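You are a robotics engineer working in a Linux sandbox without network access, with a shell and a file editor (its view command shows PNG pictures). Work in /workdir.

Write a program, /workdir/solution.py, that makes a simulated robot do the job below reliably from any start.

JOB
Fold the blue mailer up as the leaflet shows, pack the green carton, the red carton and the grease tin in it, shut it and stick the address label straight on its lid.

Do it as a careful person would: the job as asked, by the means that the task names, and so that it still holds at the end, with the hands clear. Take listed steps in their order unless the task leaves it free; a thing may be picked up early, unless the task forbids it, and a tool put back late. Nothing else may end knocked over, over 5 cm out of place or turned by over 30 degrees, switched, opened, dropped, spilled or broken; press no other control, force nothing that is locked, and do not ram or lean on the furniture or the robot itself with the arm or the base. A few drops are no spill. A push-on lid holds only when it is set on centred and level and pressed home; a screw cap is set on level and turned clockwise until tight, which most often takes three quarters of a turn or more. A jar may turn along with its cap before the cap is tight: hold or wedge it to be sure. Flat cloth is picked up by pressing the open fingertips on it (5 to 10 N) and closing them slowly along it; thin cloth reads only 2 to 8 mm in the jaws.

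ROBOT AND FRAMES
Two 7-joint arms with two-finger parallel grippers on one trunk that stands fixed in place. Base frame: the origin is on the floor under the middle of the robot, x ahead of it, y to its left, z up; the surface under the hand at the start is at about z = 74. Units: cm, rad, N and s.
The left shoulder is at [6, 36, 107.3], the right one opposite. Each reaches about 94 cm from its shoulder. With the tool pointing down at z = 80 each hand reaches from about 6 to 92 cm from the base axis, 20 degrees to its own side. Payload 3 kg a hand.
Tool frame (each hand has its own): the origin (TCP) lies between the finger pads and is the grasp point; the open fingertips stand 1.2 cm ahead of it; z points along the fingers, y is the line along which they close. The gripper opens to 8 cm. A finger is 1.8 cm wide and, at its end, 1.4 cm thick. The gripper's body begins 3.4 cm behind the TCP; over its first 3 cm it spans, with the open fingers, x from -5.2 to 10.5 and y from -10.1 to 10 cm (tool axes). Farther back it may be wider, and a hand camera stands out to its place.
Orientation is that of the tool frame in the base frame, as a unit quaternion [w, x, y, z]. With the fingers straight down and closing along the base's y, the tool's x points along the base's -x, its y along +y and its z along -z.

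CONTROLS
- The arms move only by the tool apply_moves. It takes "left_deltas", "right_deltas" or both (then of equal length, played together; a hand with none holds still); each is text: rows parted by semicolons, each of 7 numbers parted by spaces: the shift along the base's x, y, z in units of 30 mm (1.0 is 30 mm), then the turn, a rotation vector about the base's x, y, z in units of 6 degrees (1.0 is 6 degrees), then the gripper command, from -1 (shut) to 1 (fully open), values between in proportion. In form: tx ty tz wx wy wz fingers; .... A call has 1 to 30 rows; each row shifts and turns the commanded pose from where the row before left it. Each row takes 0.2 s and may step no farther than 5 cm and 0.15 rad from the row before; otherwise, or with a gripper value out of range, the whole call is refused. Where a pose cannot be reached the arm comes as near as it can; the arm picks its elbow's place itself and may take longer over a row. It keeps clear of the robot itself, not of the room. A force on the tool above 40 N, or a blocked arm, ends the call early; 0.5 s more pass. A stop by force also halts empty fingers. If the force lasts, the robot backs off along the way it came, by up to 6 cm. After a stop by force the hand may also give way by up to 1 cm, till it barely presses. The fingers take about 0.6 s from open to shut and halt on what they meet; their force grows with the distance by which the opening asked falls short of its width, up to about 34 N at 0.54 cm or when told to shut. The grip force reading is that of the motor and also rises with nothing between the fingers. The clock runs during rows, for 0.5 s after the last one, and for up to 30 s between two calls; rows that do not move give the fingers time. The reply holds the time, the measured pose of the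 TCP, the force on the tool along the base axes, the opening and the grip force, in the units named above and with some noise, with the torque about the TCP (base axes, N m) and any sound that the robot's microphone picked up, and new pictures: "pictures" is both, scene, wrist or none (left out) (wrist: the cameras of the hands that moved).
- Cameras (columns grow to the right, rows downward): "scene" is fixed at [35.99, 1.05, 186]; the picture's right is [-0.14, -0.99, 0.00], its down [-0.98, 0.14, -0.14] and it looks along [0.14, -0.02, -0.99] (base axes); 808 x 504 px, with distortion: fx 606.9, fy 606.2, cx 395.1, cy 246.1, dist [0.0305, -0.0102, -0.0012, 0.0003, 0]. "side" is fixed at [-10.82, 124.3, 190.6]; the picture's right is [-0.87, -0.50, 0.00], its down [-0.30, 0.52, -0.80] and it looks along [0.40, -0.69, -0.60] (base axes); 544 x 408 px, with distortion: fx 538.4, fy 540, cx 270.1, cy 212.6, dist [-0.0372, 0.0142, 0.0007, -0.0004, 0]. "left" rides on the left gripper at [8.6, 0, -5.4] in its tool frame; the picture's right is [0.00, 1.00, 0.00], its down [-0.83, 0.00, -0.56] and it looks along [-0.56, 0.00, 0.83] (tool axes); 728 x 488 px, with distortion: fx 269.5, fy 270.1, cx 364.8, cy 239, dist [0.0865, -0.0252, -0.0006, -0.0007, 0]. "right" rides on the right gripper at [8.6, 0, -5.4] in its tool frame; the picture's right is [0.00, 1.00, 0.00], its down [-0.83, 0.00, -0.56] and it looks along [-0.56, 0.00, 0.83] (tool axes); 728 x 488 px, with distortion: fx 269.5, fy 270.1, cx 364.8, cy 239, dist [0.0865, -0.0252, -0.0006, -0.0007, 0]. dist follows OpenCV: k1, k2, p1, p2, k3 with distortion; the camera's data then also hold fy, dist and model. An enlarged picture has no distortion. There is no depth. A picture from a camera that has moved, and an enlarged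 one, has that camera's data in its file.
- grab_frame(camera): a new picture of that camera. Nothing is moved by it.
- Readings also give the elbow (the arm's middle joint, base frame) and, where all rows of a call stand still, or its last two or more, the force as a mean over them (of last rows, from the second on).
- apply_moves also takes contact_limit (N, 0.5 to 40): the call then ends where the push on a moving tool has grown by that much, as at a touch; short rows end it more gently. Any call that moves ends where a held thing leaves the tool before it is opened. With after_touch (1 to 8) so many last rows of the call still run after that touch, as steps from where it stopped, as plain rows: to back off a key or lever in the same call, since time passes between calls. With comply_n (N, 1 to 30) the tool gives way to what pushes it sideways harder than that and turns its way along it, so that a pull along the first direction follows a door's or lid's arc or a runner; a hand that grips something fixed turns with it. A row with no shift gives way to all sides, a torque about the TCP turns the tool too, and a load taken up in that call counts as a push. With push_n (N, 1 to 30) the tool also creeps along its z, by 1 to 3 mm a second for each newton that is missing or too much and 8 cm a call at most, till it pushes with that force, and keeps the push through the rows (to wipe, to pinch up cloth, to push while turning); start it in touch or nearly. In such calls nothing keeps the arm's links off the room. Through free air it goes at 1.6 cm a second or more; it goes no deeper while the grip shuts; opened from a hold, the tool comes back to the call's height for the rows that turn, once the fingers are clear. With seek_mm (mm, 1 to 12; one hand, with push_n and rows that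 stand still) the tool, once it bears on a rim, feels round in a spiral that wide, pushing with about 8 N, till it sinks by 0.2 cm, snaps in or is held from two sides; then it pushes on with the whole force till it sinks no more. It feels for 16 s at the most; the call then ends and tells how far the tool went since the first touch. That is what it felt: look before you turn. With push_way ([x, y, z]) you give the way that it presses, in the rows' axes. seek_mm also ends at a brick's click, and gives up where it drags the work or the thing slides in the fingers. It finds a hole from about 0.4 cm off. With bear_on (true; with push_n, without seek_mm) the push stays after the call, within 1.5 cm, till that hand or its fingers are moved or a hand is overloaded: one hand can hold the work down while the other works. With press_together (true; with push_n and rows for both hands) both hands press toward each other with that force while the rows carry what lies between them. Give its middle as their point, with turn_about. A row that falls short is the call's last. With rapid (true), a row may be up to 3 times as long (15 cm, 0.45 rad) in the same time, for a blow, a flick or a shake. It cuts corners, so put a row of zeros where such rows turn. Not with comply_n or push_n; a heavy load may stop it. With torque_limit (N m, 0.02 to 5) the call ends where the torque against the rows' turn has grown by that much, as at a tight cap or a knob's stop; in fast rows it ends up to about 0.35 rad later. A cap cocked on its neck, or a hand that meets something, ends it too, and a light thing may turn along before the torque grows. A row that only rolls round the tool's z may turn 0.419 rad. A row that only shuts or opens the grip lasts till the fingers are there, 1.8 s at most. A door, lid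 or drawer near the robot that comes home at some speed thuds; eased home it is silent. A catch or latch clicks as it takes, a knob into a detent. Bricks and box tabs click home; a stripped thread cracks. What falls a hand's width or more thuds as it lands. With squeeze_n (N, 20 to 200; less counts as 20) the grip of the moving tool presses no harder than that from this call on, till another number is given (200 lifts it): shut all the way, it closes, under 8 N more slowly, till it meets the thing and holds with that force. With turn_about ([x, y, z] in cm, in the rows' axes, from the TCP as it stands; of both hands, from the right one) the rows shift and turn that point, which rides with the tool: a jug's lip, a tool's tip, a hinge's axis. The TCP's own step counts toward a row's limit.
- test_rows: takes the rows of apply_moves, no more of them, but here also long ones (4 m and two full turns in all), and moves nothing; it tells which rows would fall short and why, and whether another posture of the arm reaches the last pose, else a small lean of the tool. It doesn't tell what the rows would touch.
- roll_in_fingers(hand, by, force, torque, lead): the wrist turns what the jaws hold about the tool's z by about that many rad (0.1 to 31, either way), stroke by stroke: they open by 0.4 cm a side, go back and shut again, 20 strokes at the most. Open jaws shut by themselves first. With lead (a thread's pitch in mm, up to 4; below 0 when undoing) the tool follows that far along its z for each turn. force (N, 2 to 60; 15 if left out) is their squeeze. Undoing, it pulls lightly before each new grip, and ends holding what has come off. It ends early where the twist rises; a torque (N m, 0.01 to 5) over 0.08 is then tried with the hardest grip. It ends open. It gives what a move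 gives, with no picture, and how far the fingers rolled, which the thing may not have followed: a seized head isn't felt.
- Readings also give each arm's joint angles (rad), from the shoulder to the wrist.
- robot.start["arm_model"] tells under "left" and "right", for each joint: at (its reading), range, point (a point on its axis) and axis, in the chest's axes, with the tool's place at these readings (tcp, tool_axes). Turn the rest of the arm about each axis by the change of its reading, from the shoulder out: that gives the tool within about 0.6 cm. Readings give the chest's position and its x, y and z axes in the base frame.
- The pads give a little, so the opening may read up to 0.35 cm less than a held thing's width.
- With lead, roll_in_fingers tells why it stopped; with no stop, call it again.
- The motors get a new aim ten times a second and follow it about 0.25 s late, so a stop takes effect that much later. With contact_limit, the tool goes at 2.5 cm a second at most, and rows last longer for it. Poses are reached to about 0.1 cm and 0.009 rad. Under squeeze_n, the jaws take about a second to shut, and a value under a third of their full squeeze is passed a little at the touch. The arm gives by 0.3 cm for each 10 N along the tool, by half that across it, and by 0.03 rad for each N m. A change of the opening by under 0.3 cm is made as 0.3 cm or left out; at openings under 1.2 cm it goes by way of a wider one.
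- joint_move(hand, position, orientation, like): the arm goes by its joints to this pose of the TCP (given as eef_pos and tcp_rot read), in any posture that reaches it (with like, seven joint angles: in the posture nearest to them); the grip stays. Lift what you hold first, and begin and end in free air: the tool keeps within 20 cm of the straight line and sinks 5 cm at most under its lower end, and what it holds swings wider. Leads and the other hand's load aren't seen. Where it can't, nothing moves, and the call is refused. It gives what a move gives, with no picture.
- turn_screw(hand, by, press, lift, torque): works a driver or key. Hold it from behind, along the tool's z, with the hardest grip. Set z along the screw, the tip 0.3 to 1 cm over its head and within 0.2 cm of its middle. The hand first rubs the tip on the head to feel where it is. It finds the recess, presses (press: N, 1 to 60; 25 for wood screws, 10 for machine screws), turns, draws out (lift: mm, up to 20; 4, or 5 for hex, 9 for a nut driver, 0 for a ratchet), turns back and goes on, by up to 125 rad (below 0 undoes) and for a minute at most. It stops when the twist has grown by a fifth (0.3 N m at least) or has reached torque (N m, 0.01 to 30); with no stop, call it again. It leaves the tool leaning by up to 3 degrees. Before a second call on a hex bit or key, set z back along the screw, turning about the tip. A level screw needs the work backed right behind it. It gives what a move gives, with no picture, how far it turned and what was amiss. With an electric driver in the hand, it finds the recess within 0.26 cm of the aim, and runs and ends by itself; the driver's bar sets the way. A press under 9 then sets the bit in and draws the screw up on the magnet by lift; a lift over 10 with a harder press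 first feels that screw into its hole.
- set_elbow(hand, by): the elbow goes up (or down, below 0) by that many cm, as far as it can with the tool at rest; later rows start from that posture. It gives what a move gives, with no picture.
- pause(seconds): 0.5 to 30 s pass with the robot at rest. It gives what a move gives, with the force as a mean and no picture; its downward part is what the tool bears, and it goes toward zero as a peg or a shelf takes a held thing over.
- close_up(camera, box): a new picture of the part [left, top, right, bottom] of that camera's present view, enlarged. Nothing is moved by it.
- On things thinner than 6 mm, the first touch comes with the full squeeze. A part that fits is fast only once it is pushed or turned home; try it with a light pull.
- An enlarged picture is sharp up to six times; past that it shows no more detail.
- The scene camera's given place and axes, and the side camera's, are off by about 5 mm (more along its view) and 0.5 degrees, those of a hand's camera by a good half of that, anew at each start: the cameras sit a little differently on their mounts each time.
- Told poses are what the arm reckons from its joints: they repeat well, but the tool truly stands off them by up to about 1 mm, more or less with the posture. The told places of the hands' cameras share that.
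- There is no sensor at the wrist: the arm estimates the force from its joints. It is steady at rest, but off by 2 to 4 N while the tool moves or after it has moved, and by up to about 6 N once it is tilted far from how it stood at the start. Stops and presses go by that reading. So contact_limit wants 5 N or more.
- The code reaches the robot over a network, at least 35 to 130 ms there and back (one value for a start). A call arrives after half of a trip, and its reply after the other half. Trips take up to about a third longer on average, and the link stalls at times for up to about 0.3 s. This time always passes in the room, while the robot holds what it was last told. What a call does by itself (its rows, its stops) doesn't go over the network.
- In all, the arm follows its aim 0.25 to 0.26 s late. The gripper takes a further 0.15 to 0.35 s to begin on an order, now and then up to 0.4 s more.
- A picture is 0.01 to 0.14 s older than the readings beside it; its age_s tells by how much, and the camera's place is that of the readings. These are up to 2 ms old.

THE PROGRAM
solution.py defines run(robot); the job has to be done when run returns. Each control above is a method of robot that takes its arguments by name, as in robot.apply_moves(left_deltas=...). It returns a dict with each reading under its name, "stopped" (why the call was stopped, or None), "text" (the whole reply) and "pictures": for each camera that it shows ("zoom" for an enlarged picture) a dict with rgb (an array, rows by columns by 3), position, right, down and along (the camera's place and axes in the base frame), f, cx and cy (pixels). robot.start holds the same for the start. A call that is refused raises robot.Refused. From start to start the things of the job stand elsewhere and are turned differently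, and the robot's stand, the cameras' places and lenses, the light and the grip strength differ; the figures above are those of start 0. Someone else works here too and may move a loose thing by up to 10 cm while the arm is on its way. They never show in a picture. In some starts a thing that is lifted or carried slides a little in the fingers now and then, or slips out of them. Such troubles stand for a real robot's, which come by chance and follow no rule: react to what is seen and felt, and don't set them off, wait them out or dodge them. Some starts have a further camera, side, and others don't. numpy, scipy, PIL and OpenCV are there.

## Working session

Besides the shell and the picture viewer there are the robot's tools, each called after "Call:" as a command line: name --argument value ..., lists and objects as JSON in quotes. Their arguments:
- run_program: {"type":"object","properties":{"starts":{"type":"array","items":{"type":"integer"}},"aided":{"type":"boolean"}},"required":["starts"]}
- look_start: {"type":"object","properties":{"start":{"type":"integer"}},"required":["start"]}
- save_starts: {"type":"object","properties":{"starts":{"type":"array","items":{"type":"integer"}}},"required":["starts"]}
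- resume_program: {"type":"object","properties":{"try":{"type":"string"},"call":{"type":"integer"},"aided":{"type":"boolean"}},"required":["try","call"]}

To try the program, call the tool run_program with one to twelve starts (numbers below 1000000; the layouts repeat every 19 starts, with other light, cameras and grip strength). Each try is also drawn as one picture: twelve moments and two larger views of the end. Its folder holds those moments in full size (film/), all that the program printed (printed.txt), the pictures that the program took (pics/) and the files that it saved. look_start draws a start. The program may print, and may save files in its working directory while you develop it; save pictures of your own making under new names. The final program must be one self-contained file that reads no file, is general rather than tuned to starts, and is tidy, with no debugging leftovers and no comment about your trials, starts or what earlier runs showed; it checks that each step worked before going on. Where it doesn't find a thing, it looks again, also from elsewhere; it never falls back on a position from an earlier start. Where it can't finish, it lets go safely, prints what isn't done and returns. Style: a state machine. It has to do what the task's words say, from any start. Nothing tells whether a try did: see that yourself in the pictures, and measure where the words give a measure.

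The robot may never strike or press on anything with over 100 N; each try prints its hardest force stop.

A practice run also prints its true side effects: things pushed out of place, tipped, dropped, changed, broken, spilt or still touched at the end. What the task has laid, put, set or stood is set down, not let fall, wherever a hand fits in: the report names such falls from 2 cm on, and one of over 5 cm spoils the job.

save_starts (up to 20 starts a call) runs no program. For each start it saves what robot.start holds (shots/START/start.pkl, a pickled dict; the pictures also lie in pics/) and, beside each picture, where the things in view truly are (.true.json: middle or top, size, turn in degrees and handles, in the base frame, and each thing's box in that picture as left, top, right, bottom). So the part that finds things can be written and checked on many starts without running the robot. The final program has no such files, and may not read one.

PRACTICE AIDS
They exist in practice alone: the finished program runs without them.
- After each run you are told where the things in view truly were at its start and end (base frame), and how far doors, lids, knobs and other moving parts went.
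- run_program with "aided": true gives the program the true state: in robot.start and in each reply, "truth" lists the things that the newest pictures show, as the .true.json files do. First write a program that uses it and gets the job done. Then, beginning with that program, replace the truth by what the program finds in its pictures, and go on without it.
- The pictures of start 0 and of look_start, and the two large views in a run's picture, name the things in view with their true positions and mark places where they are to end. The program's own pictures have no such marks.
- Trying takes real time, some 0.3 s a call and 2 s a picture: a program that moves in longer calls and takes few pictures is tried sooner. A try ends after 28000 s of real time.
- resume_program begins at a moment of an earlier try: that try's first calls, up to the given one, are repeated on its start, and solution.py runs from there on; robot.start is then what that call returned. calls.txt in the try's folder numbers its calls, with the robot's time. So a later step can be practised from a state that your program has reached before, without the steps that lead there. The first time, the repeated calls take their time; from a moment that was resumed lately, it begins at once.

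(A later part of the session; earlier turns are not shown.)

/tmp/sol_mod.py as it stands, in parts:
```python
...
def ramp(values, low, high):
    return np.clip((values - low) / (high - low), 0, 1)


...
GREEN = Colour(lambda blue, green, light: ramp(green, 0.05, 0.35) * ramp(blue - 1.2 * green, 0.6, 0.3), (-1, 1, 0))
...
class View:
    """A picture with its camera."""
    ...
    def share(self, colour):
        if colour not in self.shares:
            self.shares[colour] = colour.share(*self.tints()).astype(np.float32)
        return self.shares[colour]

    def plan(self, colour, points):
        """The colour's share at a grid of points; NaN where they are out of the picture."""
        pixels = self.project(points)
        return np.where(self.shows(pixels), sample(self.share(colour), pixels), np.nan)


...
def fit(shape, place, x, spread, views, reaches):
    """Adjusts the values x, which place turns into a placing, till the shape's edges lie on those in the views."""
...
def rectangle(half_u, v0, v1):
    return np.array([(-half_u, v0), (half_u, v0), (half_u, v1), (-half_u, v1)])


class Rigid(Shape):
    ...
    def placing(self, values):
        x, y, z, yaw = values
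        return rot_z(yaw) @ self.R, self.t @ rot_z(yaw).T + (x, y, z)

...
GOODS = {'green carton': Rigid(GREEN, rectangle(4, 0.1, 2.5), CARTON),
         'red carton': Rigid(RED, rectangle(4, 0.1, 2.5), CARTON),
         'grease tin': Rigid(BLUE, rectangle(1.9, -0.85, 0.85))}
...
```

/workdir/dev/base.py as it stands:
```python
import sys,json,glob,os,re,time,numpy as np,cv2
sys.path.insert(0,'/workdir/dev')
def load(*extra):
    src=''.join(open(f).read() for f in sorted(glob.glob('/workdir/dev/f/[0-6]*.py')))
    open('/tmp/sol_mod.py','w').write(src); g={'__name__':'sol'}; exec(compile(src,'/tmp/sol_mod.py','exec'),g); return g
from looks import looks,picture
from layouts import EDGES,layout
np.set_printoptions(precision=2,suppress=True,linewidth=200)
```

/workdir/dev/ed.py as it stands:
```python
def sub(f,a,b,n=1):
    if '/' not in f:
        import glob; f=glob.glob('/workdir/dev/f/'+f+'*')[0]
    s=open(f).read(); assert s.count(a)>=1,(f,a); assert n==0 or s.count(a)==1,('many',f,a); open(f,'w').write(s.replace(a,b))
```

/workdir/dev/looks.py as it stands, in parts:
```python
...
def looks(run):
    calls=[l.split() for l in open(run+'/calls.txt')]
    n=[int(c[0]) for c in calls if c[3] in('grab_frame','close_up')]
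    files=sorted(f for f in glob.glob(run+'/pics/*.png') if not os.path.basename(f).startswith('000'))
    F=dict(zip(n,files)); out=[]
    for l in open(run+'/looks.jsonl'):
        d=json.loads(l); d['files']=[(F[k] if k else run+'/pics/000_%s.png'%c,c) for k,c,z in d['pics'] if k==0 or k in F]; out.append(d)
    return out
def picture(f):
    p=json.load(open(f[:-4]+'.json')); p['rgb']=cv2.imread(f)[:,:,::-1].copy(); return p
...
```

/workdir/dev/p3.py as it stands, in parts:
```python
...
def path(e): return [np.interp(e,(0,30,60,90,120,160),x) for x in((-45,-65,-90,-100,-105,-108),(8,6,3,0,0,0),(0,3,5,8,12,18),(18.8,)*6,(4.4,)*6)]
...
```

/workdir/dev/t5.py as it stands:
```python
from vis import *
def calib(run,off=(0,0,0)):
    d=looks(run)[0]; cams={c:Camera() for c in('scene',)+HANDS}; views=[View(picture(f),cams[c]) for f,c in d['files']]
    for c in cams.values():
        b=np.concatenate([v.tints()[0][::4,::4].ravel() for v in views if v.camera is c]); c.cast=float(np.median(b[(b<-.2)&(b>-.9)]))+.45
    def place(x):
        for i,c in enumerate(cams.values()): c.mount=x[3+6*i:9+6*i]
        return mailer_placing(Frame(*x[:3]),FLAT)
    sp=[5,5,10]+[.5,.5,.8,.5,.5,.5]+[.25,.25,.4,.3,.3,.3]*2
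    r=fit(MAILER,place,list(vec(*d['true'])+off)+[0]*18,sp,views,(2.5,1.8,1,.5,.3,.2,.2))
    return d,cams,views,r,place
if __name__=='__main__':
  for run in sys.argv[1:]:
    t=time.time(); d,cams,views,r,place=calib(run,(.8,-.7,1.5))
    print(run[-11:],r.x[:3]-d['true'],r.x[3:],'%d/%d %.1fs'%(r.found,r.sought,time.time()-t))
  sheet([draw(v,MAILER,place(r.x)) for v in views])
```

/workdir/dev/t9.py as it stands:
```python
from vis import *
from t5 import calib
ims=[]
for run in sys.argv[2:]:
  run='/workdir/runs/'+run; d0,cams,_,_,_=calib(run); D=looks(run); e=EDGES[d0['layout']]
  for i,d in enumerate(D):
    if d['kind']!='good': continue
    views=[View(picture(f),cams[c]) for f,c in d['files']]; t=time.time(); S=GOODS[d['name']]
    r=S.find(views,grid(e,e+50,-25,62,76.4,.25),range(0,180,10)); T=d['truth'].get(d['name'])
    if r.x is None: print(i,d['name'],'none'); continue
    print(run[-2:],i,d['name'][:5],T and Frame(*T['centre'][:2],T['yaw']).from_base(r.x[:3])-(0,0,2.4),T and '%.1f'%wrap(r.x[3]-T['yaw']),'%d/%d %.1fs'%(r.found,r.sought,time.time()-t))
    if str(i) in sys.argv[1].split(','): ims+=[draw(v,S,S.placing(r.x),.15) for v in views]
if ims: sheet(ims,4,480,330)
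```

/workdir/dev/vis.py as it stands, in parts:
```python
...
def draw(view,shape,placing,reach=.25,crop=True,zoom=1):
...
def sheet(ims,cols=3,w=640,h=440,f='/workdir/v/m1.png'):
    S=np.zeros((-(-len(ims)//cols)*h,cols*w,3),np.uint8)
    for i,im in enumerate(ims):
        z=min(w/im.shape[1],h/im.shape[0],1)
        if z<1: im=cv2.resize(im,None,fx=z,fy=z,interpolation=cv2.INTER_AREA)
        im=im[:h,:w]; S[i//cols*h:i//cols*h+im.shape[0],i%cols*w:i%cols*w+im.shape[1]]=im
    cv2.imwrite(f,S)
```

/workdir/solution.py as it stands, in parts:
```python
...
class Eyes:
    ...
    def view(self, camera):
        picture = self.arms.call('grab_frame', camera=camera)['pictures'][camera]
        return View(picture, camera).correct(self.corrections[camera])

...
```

View /workdir/v/m1.png

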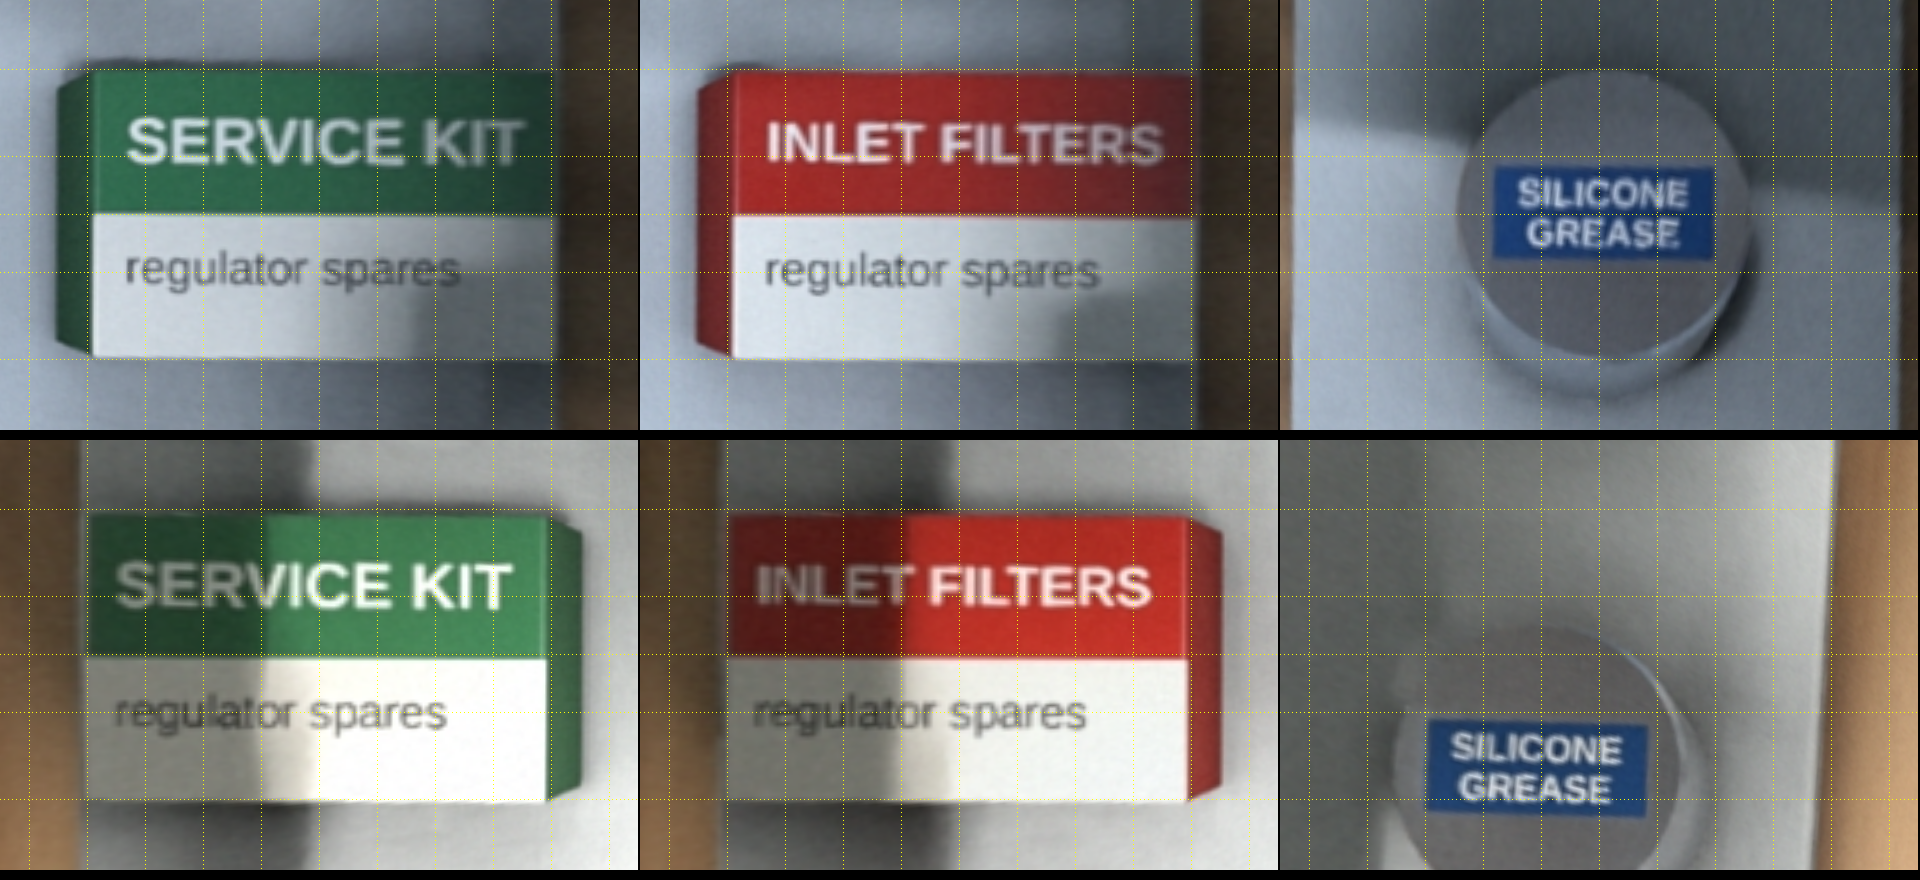

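```bash
cd /workdir; grep -n -A8 'GOOD grease' runs/095_start27/log.txt | cut -c1-150 | head -24; grep GOOD runs/09[25]_*/log.txt | awk '{$1=$1};1' | cut -c6- | uniq -c | awk '$1!=3' | head -20
```

```text
177:      GOOD grease tin [57.9, 53.8, 75.6] -177.0 0
178-#219 t=436 pick:901 | l e0.12 F1,3,-1 o6.24 el21,39 
179:      GOOD grease tin [57.9, 53.8, 75.6] -177.0 0
180-#222 t=437 pick:901 | l e0.08 F1,3,0 o6.24 el25,40 
181:      GOOD grease tin [55.8, 48.2, 75.6] -174.0 0
182-#225 t=441 pick:903 | l e0.11 F0,1,-1 o4.93 el28,38 
183-#226 t=443 pick:904 | l e0.07 F-1,1,0 o4.93 el22,38 
184-#227 t=447 pack:883 | l e0.06 F0,1,-1 o4.93 el25,23 
185-      LOOK look:655<pack:884 [58.04, 0.0, -90.22] d=0.01 F=90 B=89 tuck=1 Ro=90 Rt=79 Ri=100 Lo=90 Lt=82 Li=97
186-#231 t=450 pack:886 | l e0.06 F-1,3,1 o4.93 el28,21 
187-#232 t=452 pack:887 | l e0.07 F-1,3,1 o5.60 el28,21 
188-#233 t=455 pack:888 | l e0.12 F0,2,0 o5.60 el13,33 
189-#234 t=458 stand_back:658 | l e0.09 F1,3,1 o5.60 el12,37 | r e0.02 F0,0,-2 o4.45 el12,-36 
      2 095_start27/log.txt: GOOD grease tin [57.9, 53.8, 75.6] -177.0 0
      1 095_start27/log.txt: GOOD grease tin [55.8, 48.2, 75.6] -174.0 0
```

```bash
cd /workdir; python3 - <<'E'
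import sys; sys.path.insert(0,'/workdir/dev')
from ed import sub
sub('32',"rectangle(4, 0.1, 2.5)","rectangle(4, 0, 2.5)",0)
sub('32',"rectangle(1.9, -0.85, 0.85)","rectangle(1.9, -0.8, 0.8)")
sub('32','''            evidence = cv2.morphologyEx(np.nan_to_num(view.plan(self.colour, points), nan=0.3), cv2.MORPH_CLOSE,
                                        np.ones((3, 3), np.uint8))
''','''            evidence = ramp(np.nan_to_num(view.plan(self.colour, points)), 0.55, 0.85)
            evidence = cv2.morphologyEx(evidence, cv2.MORPH_CLOSE, np.ones((3, 3), np.uint8))
''')
sub('30','''        scores = cv2.filter2D(np.nan_to_num(evidence, nan=0.4).astype(np.float32), -1,
                              inside / inside.sum() - around / around.sum(), borderType=cv2.BORDER_REPLICATE)''','''        scores = cv2.filter2D(np.float32(evidence), -1, inside / inside.sum() - 1.5 * around / around.sum(),
                              borderType=cv2.BORDER_REPLICATE)''')
E
python3 dev/t9.py x 095_start22 095_start27 092_start21 092_start25 095_start20 095_start23 095_start26 095_start34 | awk '{printf "%-66s%s", $0, (NR%3? "|" : "\n")}'
```

```text
22 19 green [ 0.01 -0.14  0.08] -0.3 102/191 0.1s                 |22 20 green [ 0.34  2.47 -0.18] 179.5 85/225 0.1s                 |22 21 green [ 0.32 -0.02 -0.17] -0.3 113/290 0.1s                 
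22 24 red c [-0.02 -0.13 -0.02] -0.3 115/174 0.1s                 |22 25 red c [ 0.04 -0.1   0.18] -0.6 166/226 0.2s                 |22 26 red c [ 0.05 -0.07  0.09] -0.6 135/228 0.1s                 
22 29 greas [ 0.05 -0.13  0.08] -179.9 51/55 0.1s                 |22 30 greas [ 0.08 -0.11  0.12] -179.8 42/84 0.1s                 |22 31 greas [ 0.07 -0.06  0.15] -179.7 42/84 0.1s                 
27 19 green [-0.03  0.05  0.01] -0.5 53/140 0.1s                  |27 20 green [-0.06 -0.05 -0.14] -0.6 98/198 0.1s                  |27 21 green [-0.14 -0.09 -0.05] -0.3 110/200 0.1s                 
24 red carton none                                                |27 25 red c [-0.1  -0.07 -0.08] -0.6 108/206 0.1s                 |27 26 red c [-0.12 -0.08 -0.09] -0.4 119/209 0.1s                 
29 grease tin none                                                |27 30 greas [-0.02 -0.07  0.16] 178.7 42/84 0.1s                  |27 31 greas [-1.02 -1.99  0.13] 177.0 42/84 0.1s                  
21 19 green [-0.03  0.08  0.05] -0.5 179/229 0.2s                 |21 20 green [-0.02  0.07 -0.03] -0.3 140/228 0.2s                 |21 21 green [-0.09  0.03  0.13] -0.8 123/230 0.1s                 
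21 24 red c [ 0.06  0.14 -0.  ] -0.3 214/229 0.2s                 |21 25 red c [0.03 0.08 0.06] -0.7 167/228 0.2s                    |21 26 red c [ 0.03  0.03 -0.13] -0.2 109/230 0.1s                 
21 29 greas [0.07 0.2  0.01] 1.1 61/84 0.1s                       |21 30 greas [-0.01  0.22  0.15] 0.6 66/84 0.1s                    |21 31 greas [0.08 0.26 0.07] 1.4 40/84 0.1s                       
25 19 green [-0.14  0.05 -0.22] 0.4 157/179 0.1s                  |25 20 green [-0.01 -0.09  0.06] 0.2 245/293 0.2s                  |25 21 green [ 0.01 -0.08  0.12] 0.1 237/295 0.2s                  
25 24 red c [-0.13  0.07 -0.24] 0.2 171/176 0.1s                  |25 25 red c [ 0.02 -0.06  0.08] 0.0 223/290 0.2s                  |25 26 red c [ 0.06 -0.05  0.13] 0.3 134/292 0.1s                  
25 29 greas [ 0.04 -0.02  0.03] -178.9 42/42 0.1s                 |25 30 greas [ 0.08 -0.03  0.12] -179.3 84/84 0.1s                 |25 31 greas [ 0.08 -0.06  0.2 ] -179.1 84/84 0.1s                 
20 19 green [ 0.02 -0.01  0.2 ] -0.4 184/287 0.2s                 |20 20 green [0.05 0.   0.15] -0.3 203/290 0.2s                    |20 21 green [ 0.04 -0.03  0.17] -0.1 187/292 0.2s                 
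20 24 red c [0.09 0.03 0.09] -0.5 216/286 0.2s                    |20 25 red c [ 0.1  -0.02  0.16] -0.3 212/290 0.2s                 |20 26 red c [ 0.08 -0.01  0.11] 0.0 184/292 0.2s                  
20 29 greas [0.05 0.08 0.03] 178.8 68/84 0.1s                     |20 30 greas [ 0.04 -0.01  0.27] 178.5 56/84 0.1s                  |20 31 greas [ 0.05 -0.01  0.2 ] 178.6 42/84 0.1s                  
23 19 green [-0.09 -0.    0.07] 0.1 152/287 0.2s                  |23 20 green [-0.14  0.01  0.28] 0.3 174/231 0.2s                  |23 21 green [-0.01  0.01  0.06] 0.6 180/233 0.2s                  
23 24 red c [0.05 0.06 0.01] 0.1 212/230 0.2s                     |23 25 red c [0.04 0.07 0.02] 0.2 213/229 0.2s                     |23 26 red c [0.06 0.07 0.03] 0.3 209/231 0.2s                     
23 29 greas [0.04 0.01 0.  ] 1.0 68/84 0.1s                       |23 30 greas [ 0.04  0.01 -0.02] 1.0 84/84 0.1s                    |23 31 greas [0.06 0.1  0.13] 1.9 42/84 0.1s                       
26 19 green [ 0.04  0.1  -0.15] -0.0 107/116 0.1s                 |26 20 green [-0.03  0.14 -0.02] 0.2 191/230 0.2s                  |26 21 green [-0.05  0.11  0.02] 0.0 151/232 0.1s                  
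26 24 red c [-0.02  0.1  -0.08] 0.2 111/117 0.1s                  |26 25 red c [-0.1   0.06  0.  ] 0.1 205/231 0.2s                  |26 26 red c [-0.05  0.04 -0.  ] -0.3 162/233 0.2s                 
26 29 greas [-0.09  0.17  0.02] 0.6 42/42 0.1s                    |26 30 greas [-0.02  0.14 -0.02] 0.6 82/84 0.1s                    |26 31 greas [-0.02  0.13  0.09] 0.7 42/84 0.1s                    
34 19 green [ 0.06 -0.02  0.03] 0.2 179/271 0.2s                  |34 20 green [-0.14 -0.02 -0.16] -0.1 137/226 0.2s                 |34 21 green [-0.16 -0.06 -0.06] -0.1 110/228 0.2s                 
34 24 red c [0.03 0.07 0.03] -0.1 249/270 0.2s                    |34 25 red c [-0.08 -0.02 -0.17] -0.1 188/226 0.2s                 |34 26 red c [-0.11 -0.02 -0.1 ] -0.1 111/228 0.1s                 
34 29 greas [0.02 0.12 0.04] -179.0 42/42 0.1s                    |34 30 greas [-0.04  0.08 -0.01] -179.0 82/84 0.1s                 |34 31 greas [0.01 0.   0.1 ] -179.0 43/84 0.1s                    
```

```bash
cd /workdir; cat > dev/t11.py <<'E'
from vis import *
from t5 import calib
run='/workdir/runs/095_start22'; d0,cams,_,_,_=calib(run); D=looks(run); ims=[]
for i in(20,21):
    d=D[i]; v=View(picture(d['files'][1][0]),cams['left']); S=GOODS[d['name']]; T=d['truth'][d['name']]; x=[*T['centre'][:2],76.4,T['yaw']]
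    ims.append(draw(v,S,S.placing(x),.15)); r=fit(S,S.placing,x,(1,1,.7,8),[v],(1,.6,.35,.2,.15)); print(r.x-x,r.found,r.sought); ims.append(draw(v,S,S.placing(r.x),.15))
    v.rgb=np.repeat(v.share(GREEN)[...,None],3,2)*190; ims.append(draw(v,S,S.placing(x),.15))
sheet(ims)
E
python3 dev/t11.py
```

```text
[ 0.02 -0.33 -0.2  -0.43] 97 114
[ 0.03 -0.32 -0.16 -0.33] 107 116
```

View /workdir/v/m1.png

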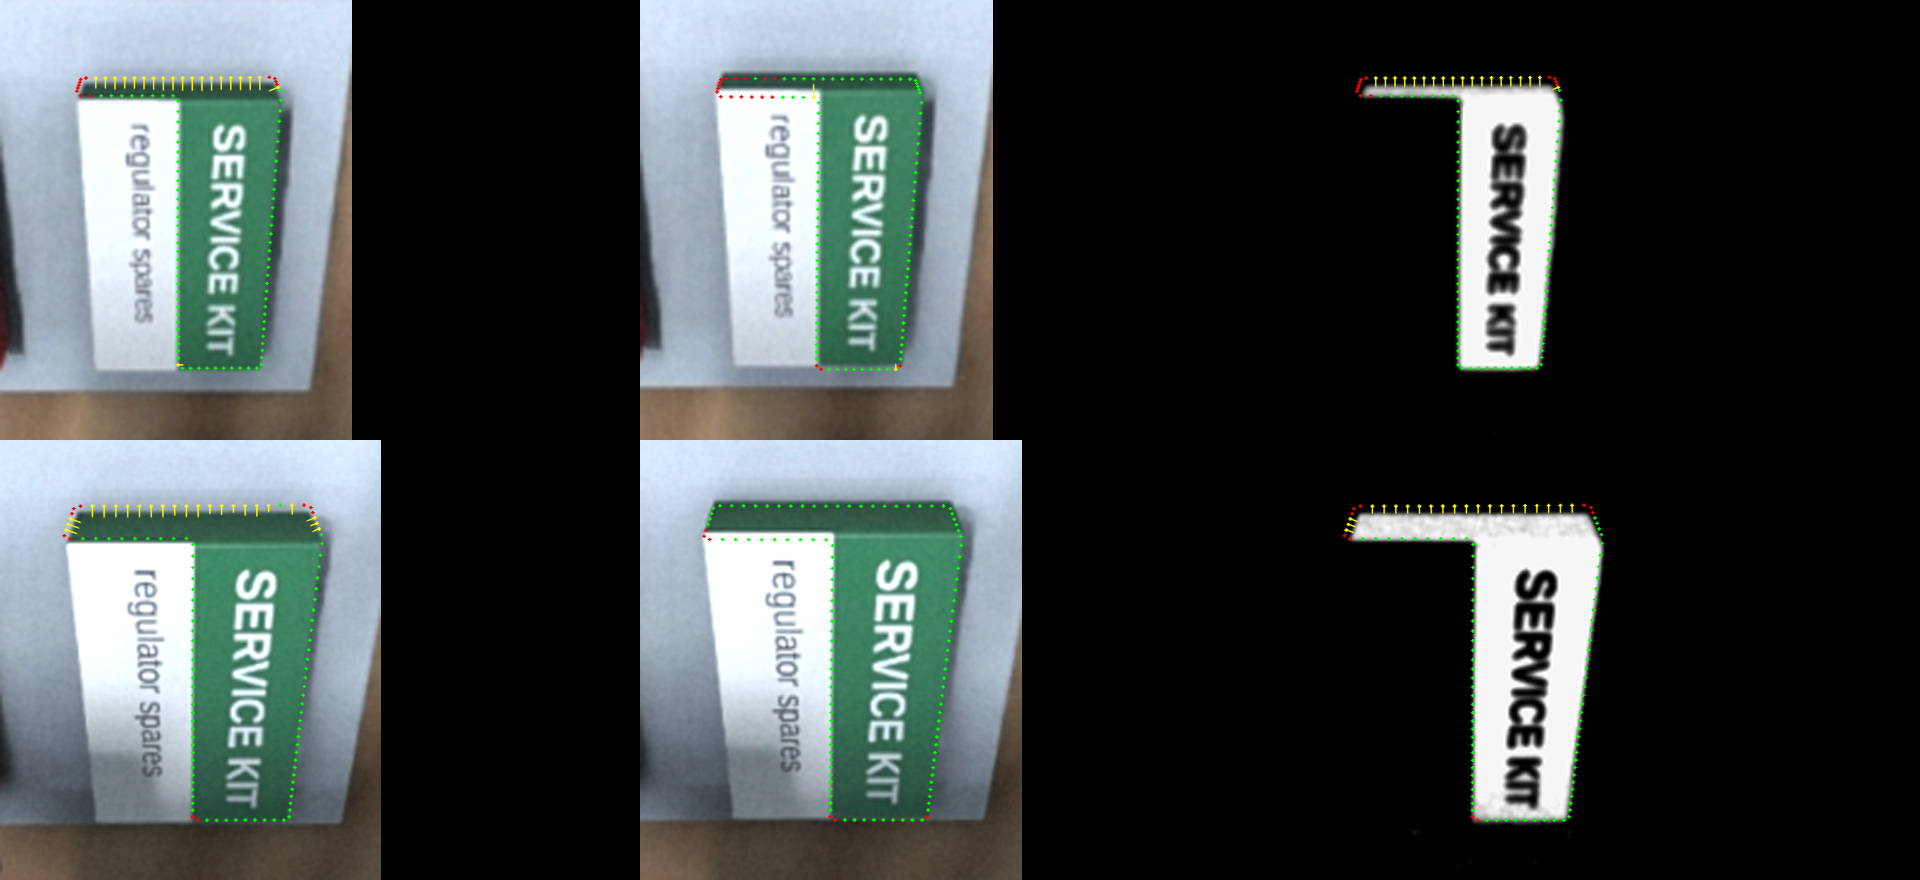

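```bash
cd /workdir/dev/f; wc -l *; cat 00_head.py 10_arms.py 20_card.py
```

```text
  134 00_head.py
  144 10_arms.py
   86 20_card.py
  248 30_sight.py
   62 32_eyes.py
   65 40_bench.py
  136 50_moves.py
  424 60_job.py
   72 90_dev.py
   58 91_truth.py
   17 x1.py
 1446 total
"""Folds a roll-end mailer, packs two cartons and a tin in it, shuts it and labels its lid.

Lengths are in cm and angles in degrees. The mailer's own frame has its origin on the table under
the middle of the floor panel, u along the floor's long side, v toward the lid and z up.
"""
import re
from collections import Counter, namedtuple

import cv2
import numpy as np
from scipy.optimize import least_squares
from scipy.spatial.transform import Rotation

TABLE = 74.0
HANDS = ('left', 'right')


class Trouble(Exception):
    """A step did not go as planned."""


# ---------------------------------------------------------------- geometry

def vec(*values):
    return np.array(values, float)


def sin(angle):
    return np.sin(np.radians(angle))


def cos(angle):
    return np.cos(np.radians(angle))


def wrap(angle, low=-180.0, span=360.0):
    return (angle - low) % span + low


def rot(vector):
    """The rotation matrix of a rotation vector in degrees."""
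    return cv2.Rodrigues(np.radians(vec(*vector)))[0]


def rotvec(R):
    return np.degrees(Rotation.from_matrix(R).as_rotvec())


def rot_x(angle):
    return rot((angle, 0, 0))


def rot_y(angle):
    return rot((0, angle, 0))


def rot_z(angle):
    return rot((0, 0, angle))


def rise(height):
    return vec(0, 0, height)


TIP = 1.28          # how far the fingertips stand ahead of the TCP
FINGER = 1.45       # a finger's thickness


class Pose(namedtuple('Pose', 'p R jaws rows', defaults=(1,))):
    """A waypoint: the TCP's place and axes, the opening, and the least number of rows to get there."""

    def shifted(self, du=0.0, dv=0.0, dz=0.0, **changes):
        return self._replace(p=self.p + vec(du, dv, dz), **changes)

    def turned(self, Q, about):
        return self._replace(p=vec(*about) + Q @ (self.p - about), R=Q @ self.R)

    def using(self, jaws, rows=1):
        return self._replace(jaws=jaws, rows=rows)


def tool(azimuth, lean=0.0, roll=0.0):
    """Fingers down, with the hand camera toward the azimuth (0 is +u, 90 is +v).

    The hand leans toward its camera by lean, and toward the azimuth plus 90 by roll.
    """
    return rot_z(azimuth) @ rot_x(-roll) @ rot_y(lean) @ np.diag([1.0, -1.0, -1.0])


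def leaning(azimuth, outward, forward):
    """Like tool, but leaning toward +u and toward -v."""
    return rot((forward, outward, 0)) @ tool(azimuth)


def tips_at(point, R, jaws, rows=1, corner=(0, 0, TIP)):
    """The pose that puts this corner of the fingers (tool axes) at the point."""
    return Pose(vec(*point) - R @ corner, R, jaws, rows)


class Frame:
    """The frame of a thing on the table.

    With side -1 it is mirrored in u and the hands swap parts, so one routine serves both ends of
    the mailer: the hand named work is on the side of +u, the hand named aid on the other.
    """

    def __init__(self, x, y, yaw, side=1):
        self.x, self.y, self.yaw, self.side = x, y, yaw, side
        self.origin = vec(x, y, TABLE)
        self.R = rot_z(yaw) @ np.diag([side, 1, 1])
        self.aid, self.work = HANDS[::side]

    def facing(self, side):
        return Frame(self.x, self.y, self.yaw, side)

    def to_base(self, points):
        return self.origin + np.asarray(points, float) @ self.R.T

    def from_base(self, points):
        return (np.asarray(points, float) - self.origin) @ self.R

    def place(self, pose):
        return pose._replace(p=self.to_base(pose.p), R=self.R @ pose.R @ np.diag([1, self.side, 1]))

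    def take(self, pose):
        """The reverse of place."""
        return pose._replace(p=self.from_base(pose.p), R=self.R.T @ pose.R @ np.diag([1, self.side, 1]))

    def offset_from(self, other, radius=10.0):
        """About how far a point at that radius has gone between the two frames."""
        turn = np.radians(abs(wrap(self.yaw - other.yaw)))
        return np.hypot(self.x - other.x, self.y - other.y) + radius * turn


# ---------------------------------------------------------------- the arms

DOWN = tool(180)
PARK = {'left': Pose(vec(58, 38, 108), tool(90, 22), None),
        'right': Pose(vec(58, -38, 108), tool(-90, 22), None)}
PARK_JOINTS = (-0.1, -0.05, -0.05, 2.12, 0.4, 1.17, -1.9)
MID_YAW = {'left': -75.0, 'right': 75.0}        # the middle of each wrist's range
FAST = dict(step=4.5, turn=8.0)


def split_turn(R, hand):
    """An orientation as a lean (two numbers) and a yaw inside the wrist's range."""
    axis = np.cross(rise(-1), R[:, 2])
    size = np.linalg.norm(axis)
    lean = axis / max(size, 1e-9) * np.degrees(np.arctan2(size, -R[2, 2]))
    Q = rot(-lean) @ R @ DOWN.T
    return vec(lean[0], lean[1], wrap(np.degrees(np.arctan2(Q[1, 0], Q[0, 0])), MID_YAW[hand] - 180))


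def join_turn(parts):
    return rot((parts[0], parts[1], 0)) @ rot_z(parts[2]) @ DOWN


class Arms:
    """Plays paths of waypoints (base frame) and keeps the newest readings."""

    def __init__(self, robot):
        self.robot = robot
        self.now = dict(robot.start)
        self.aim = {hand: self.pose(hand) for hand in HANDS}
        self.clicks = 0

    def call(self, control, **args):
        try:
            reply = getattr(self.robot, control)(**args)
        except self.robot.Refused as refusal:
            raise Trouble(f'{control} was refused: {refusal}') from None
        self.now.update(reply)
        self.clicks += sum(line.count('click') for line in re.findall(r'heard:.*', reply['text']))
        return reply

    def pose(self, hand):
        w, x, y, z = self.now[hand + '_tcp_rot']
        return Pose(vec(*self.now[hand + '_eef_pos']), Rotation.from_quat([x, y, z, w]).as_matrix(),
                    self.opening(hand))

    def tips(self, hand):
        pose = self.pose(hand)
        return pose.p + pose.R[:, 2] * TIP

    def opening(self, hand):
        return self.now[hand + '_opening']

    def force(self, hand):
        return vec(*self.now[hand + '_force'])

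    def wait(self, seconds):
        self.call('pause', seconds=seconds)

    def move(self, paths, step=3.0, turn=6.9, holding=False):
        """Plays the hands' paths together, waypoint by waypoint; raises Trouble if they are held up."""
        hitches = 0
        while any(paths.values()):
            rows = self.interpolate(paths, step, turn)
            reply = self.play({hand: poses[:30] for hand, poses in rows.items()})
            stop, done = reply['stopped'] or '', 30
            short = re.search(r'\(row (\d+): [^;]*; short by ([\d.]+) cm', reply['text'])
            slid = re.search(r'row (\d+).*left the tool', stop)
            if stop or short or not all(self.on_aim(hand) for hand in rows):
                hitches += 1
                self.settle(rows)
                if slid and not holding:                        # only a flap slid off a finger
                    done = int(slid.group(1))
                elif short and not stop and float(short.group(2)) < 3:      # skirt what is out of reach
                    done = int(short.group(1))
                elif stop or short:
                    raise Trouble(stop or 'a hand cannot reach its aim')
                else:
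                    done = min(30, max(map(len, rows.values())) - 1)
                if hitches > 8:
                    raise Trouble('a hand does not get to its aim')
            paths = {hand: poses[done:] for hand, poses in rows.items()}

    def touch_down(self, hand, pose, limit=7.0):
        """Goes straight toward the pose till the hand, or what it holds, bears on something."""
        rows = self.interpolate({hand: [pose]}, 0.15, 3.0)
        if self.play({hand: rows[hand][:30]}, contact_limit=limit)['stopped']:
            self.settle([hand])

    def play(self, rows, **limits):
        return self.call('apply_moves', **limits, **{
            hand + '_deltas': ';'.join(self.row(hand, pose) for pose in poses) for hand, poses in rows.items()})

    def settle(self, hands):
        """After a stop the robot goes on from where the hands are."""
        for hand in hands:
            self.aim[hand] = self.pose(hand)._replace(jaws=self.aim[hand].jaws)

    def on_aim(self, hand):
        miss = np.linalg.norm(self.pose(hand).p - self.aim[hand].p)
        return miss < 0.45 + 0.035 * np.linalg.norm(self.force(hand))

    def interpolate(self, paths, step, turn):
        rows = {hand: [self.aim[hand]] for hand in paths}
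        for index in range(max(map(len, paths.values()))):
            legs, count = {}, 1
            for hand, path in paths.items():
                start, goal = rows[hand][-1], path[min(index, len(path) - 1)]
                first = split_turn(start.R, hand)
                change = split_turn(goal.R, hand) - first
                swing = 20 * max(np.linalg.norm(rotvec(join_turn(first + change * (t + 0.05))
                                                       @ join_turn(first + change * t).T))
                                 for t in (0, 0.5, 0.95))
                count = max(count, np.linalg.norm(goal.p - start.p) / step, swing / turn,
                            goal.rows if index < len(path) else 1)
                legs[hand] = start, goal, first, change
            count = int(np.ceil(count - 0.01))
            for hand, (start, goal, first, change) in legs.items():
                jaws = start.jaws if goal.jaws is None else goal.jaws
                rows[hand] += [Pose(start.p + (goal.p - start.p) * t, join_turn(first + change * t), jaws)
                               for t in np.arange(1, count + 1) / count]
        return {hand: poses[1:] for hand, poses in rows.items()}

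    def row(self, hand, pose):
        last = self.aim[hand]
        shift, turn = np.round(pose.p - last.p, 2), np.round(rotvec(pose.R @ last.R.T), 2)
        self.aim[hand] = Pose(last.p + shift, rot(turn) @ last.R, pose.jaws)
        fingers = np.clip(pose.jaws / 4 - 1, -1, 1)
        return ' '.join(f'{number:.5f}' for number in (*shift / 3, *turn / 6, fingers))

    def park(self, hands=HANDS):
        """Takes the hands up beside the work, their cameras on it and their elbows high."""
        self.move({hand: [PARK[hand]] for hand in hands}, **FAST)
        for hand in hands:
            if np.abs(vec(*self.now[hand + '_joint angles']) - PARK_JOINTS)[[1, 4, 6]].max() > 0.07:
                self.straighten(hand)

    def straighten(self, hand):
        x, y, z, w = Rotation.from_matrix(PARK[hand].R).as_quat()
        self.call('joint_move', hand=hand, position=PARK[hand].p.tolist(), orientation=[w, x, y, z],
                  like=list(PARK_JOINTS))
        self.settle([hand])


# ---------------------------------------------------------------- the mailer's blank

CARD = 0.3
HALF_DEPTH = 5.66       # from the floor's middle to the front and back creases
WALL = 6.9              # the front wall's height
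RIDGE = 23.53           # the tuck flap's crease on the blank
RIM = 7.05              # the height of the shut lid
END = {1: 'right', -1: 'left'}

Panel = namedtuple('Panel', 'parent hinge outward outline')


def blank_panels():
    """Each panel: what it hangs on, a point of its crease, its way out from there, its flat outline."""
    def both(half):
        return np.array(half + [(-u, v) for u, v in reversed(half)])

    panels = {
        'floor': Panel(None, (0, 5.66), (0, -1), both([(9.83, -5.66), (9.83, 5.66)])),
        'front': Panel('floor', (0, -5.66), (0, -1), both([(9.58, -5.66), (9.58, -12.56)])),
        'back': Panel('floor', (0, 5.66), (0, 1), both([(9.58, 5.66), (9.58, 12.6)])),
        'lid': Panel('back', (0, 12.59), (0, 1), both([(8.8, 12.59), (8.8, 23.58)])),
        'tuck': Panel('lid', (0, RIDGE), (0, 1), both([(8.26, RIDGE), (8.26, 27.7), (7.6, 29.2), (6.1, 29.88)]))}
    ear = [(9.48, 12.38), (12.3, 12.2), (14.8, 10.8), (14.8, 6.35), (14.35, 5.96), (9.48, 5.96)]
    wing = [(8.7, 12.83), (9.7, 12.95), (10.7, 13.35), (11.8, 14.05), (12.9, 15.1), (14.72, 17.5),
            (14.72, 20.8), (8.7, 22.93)]
    for sign, end in END.items():
        for name, parent, outline in (
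                ('outer', 'floor', [(9.83, -5.8), (16.85, -5.8), (16.85, 5.8), (9.83, 5.8)]),
                ('top', end + ' outer', [(16.73, -5.42), (17.41, -5.4), (17.41, 5.4), (16.73, 5.42)]),
                ('inner', end + ' top', [(17.41, -5.4), (24.16, -5.1), (24.16, 5.1), (17.41, 5.4)]),
                ('front ear', 'front', [(u, -v) for u, v in ear]),
                ('back ear', 'back', ear),
                ('wing', 'lid', wing)):
            panels[f'{end} {name}'] = Panel(parent, (sign * outline[0][0], 0), (sign, 0),
                                            np.array(outline) * (sign, 1))
    return panels


PANELS = blank_panels()


def placement(name, folds):
    """The turn and shift that take a panel from the flat blank into the mailer's frame."""
    panel = PANELS[name]
    R, t = placement(panel.parent, folds) if panel.parent else (np.eye(3), np.zeros(3))
    hinge = vec(*panel.hinge, CARD / 2)
    Q = rot(vec(panel.outward[1], -panel.outward[0], 0) * folds.get(name, 0.0))
    return R @ Q, t + R @ (hinge - Q @ hinge)


def on_panel(name, folds, u, v, depth=0.0):
    """Where a point of the flat blank is once folded; depth 0 is the face that ends up outside."""
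    R, t = placement(name, folds)
    return R @ vec(u, v, depth) + t


def finger_points(jaws, fingers):
    """The fingers' edges in the tool frame, from the tips back."""
    z = np.arange(TIP, -2.6, -0.1)
    half_width = np.interp(-z, [-TIP, -0.93, 0.67, 2.57], [0.55, 0.87, 0.87, 1.0])
    thickness = np.interp(-z, [0.67, 2.57], [FINGER, 2.8])
    return np.array([[sx * half_width[i], sy * (jaws / 2 + outer * thickness[i]), z[i]]
                     for i in range(len(z)) for sy in fingers for sx in (-1, 1) for outer in (0, 1)])


def touching(name, folds, R, jaws, along, lever, rows=2, gap=0.0, fingers=(1,)):
    """The pose at which the fingers bear on a panel's outer face.

    The fingertip's nearest corner is lever from the crease, and its middle at along on the crease.
    """
    panel = PANELS[name]
    out = vec(*panel.outward, 0)
    crease = np.abs(np.cross(out, rise(1)))
    hinge = vec(*panel.hinge, 0) @ out
    Q, t = placement(name, folds)
    points = finger_points(jaws, fingers) @ R.T @ Q
    tip = points[:4 * len(fingers)]
    p = out * (hinge + lever - (tip @ out).min()) + crease * (along - (tip @ crease).mean())
    points = points + p
    span = panel.outline @ crease[:2]
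    over = ((points @ out <= (panel.outline @ out[:2]).max())
            & (points @ crease >= span.min()) & (points @ crease <= span.max()))
    return Pose(Q @ (p - rise(points[over, 2].max() + gap)) + t, R, jaws, rows)
```

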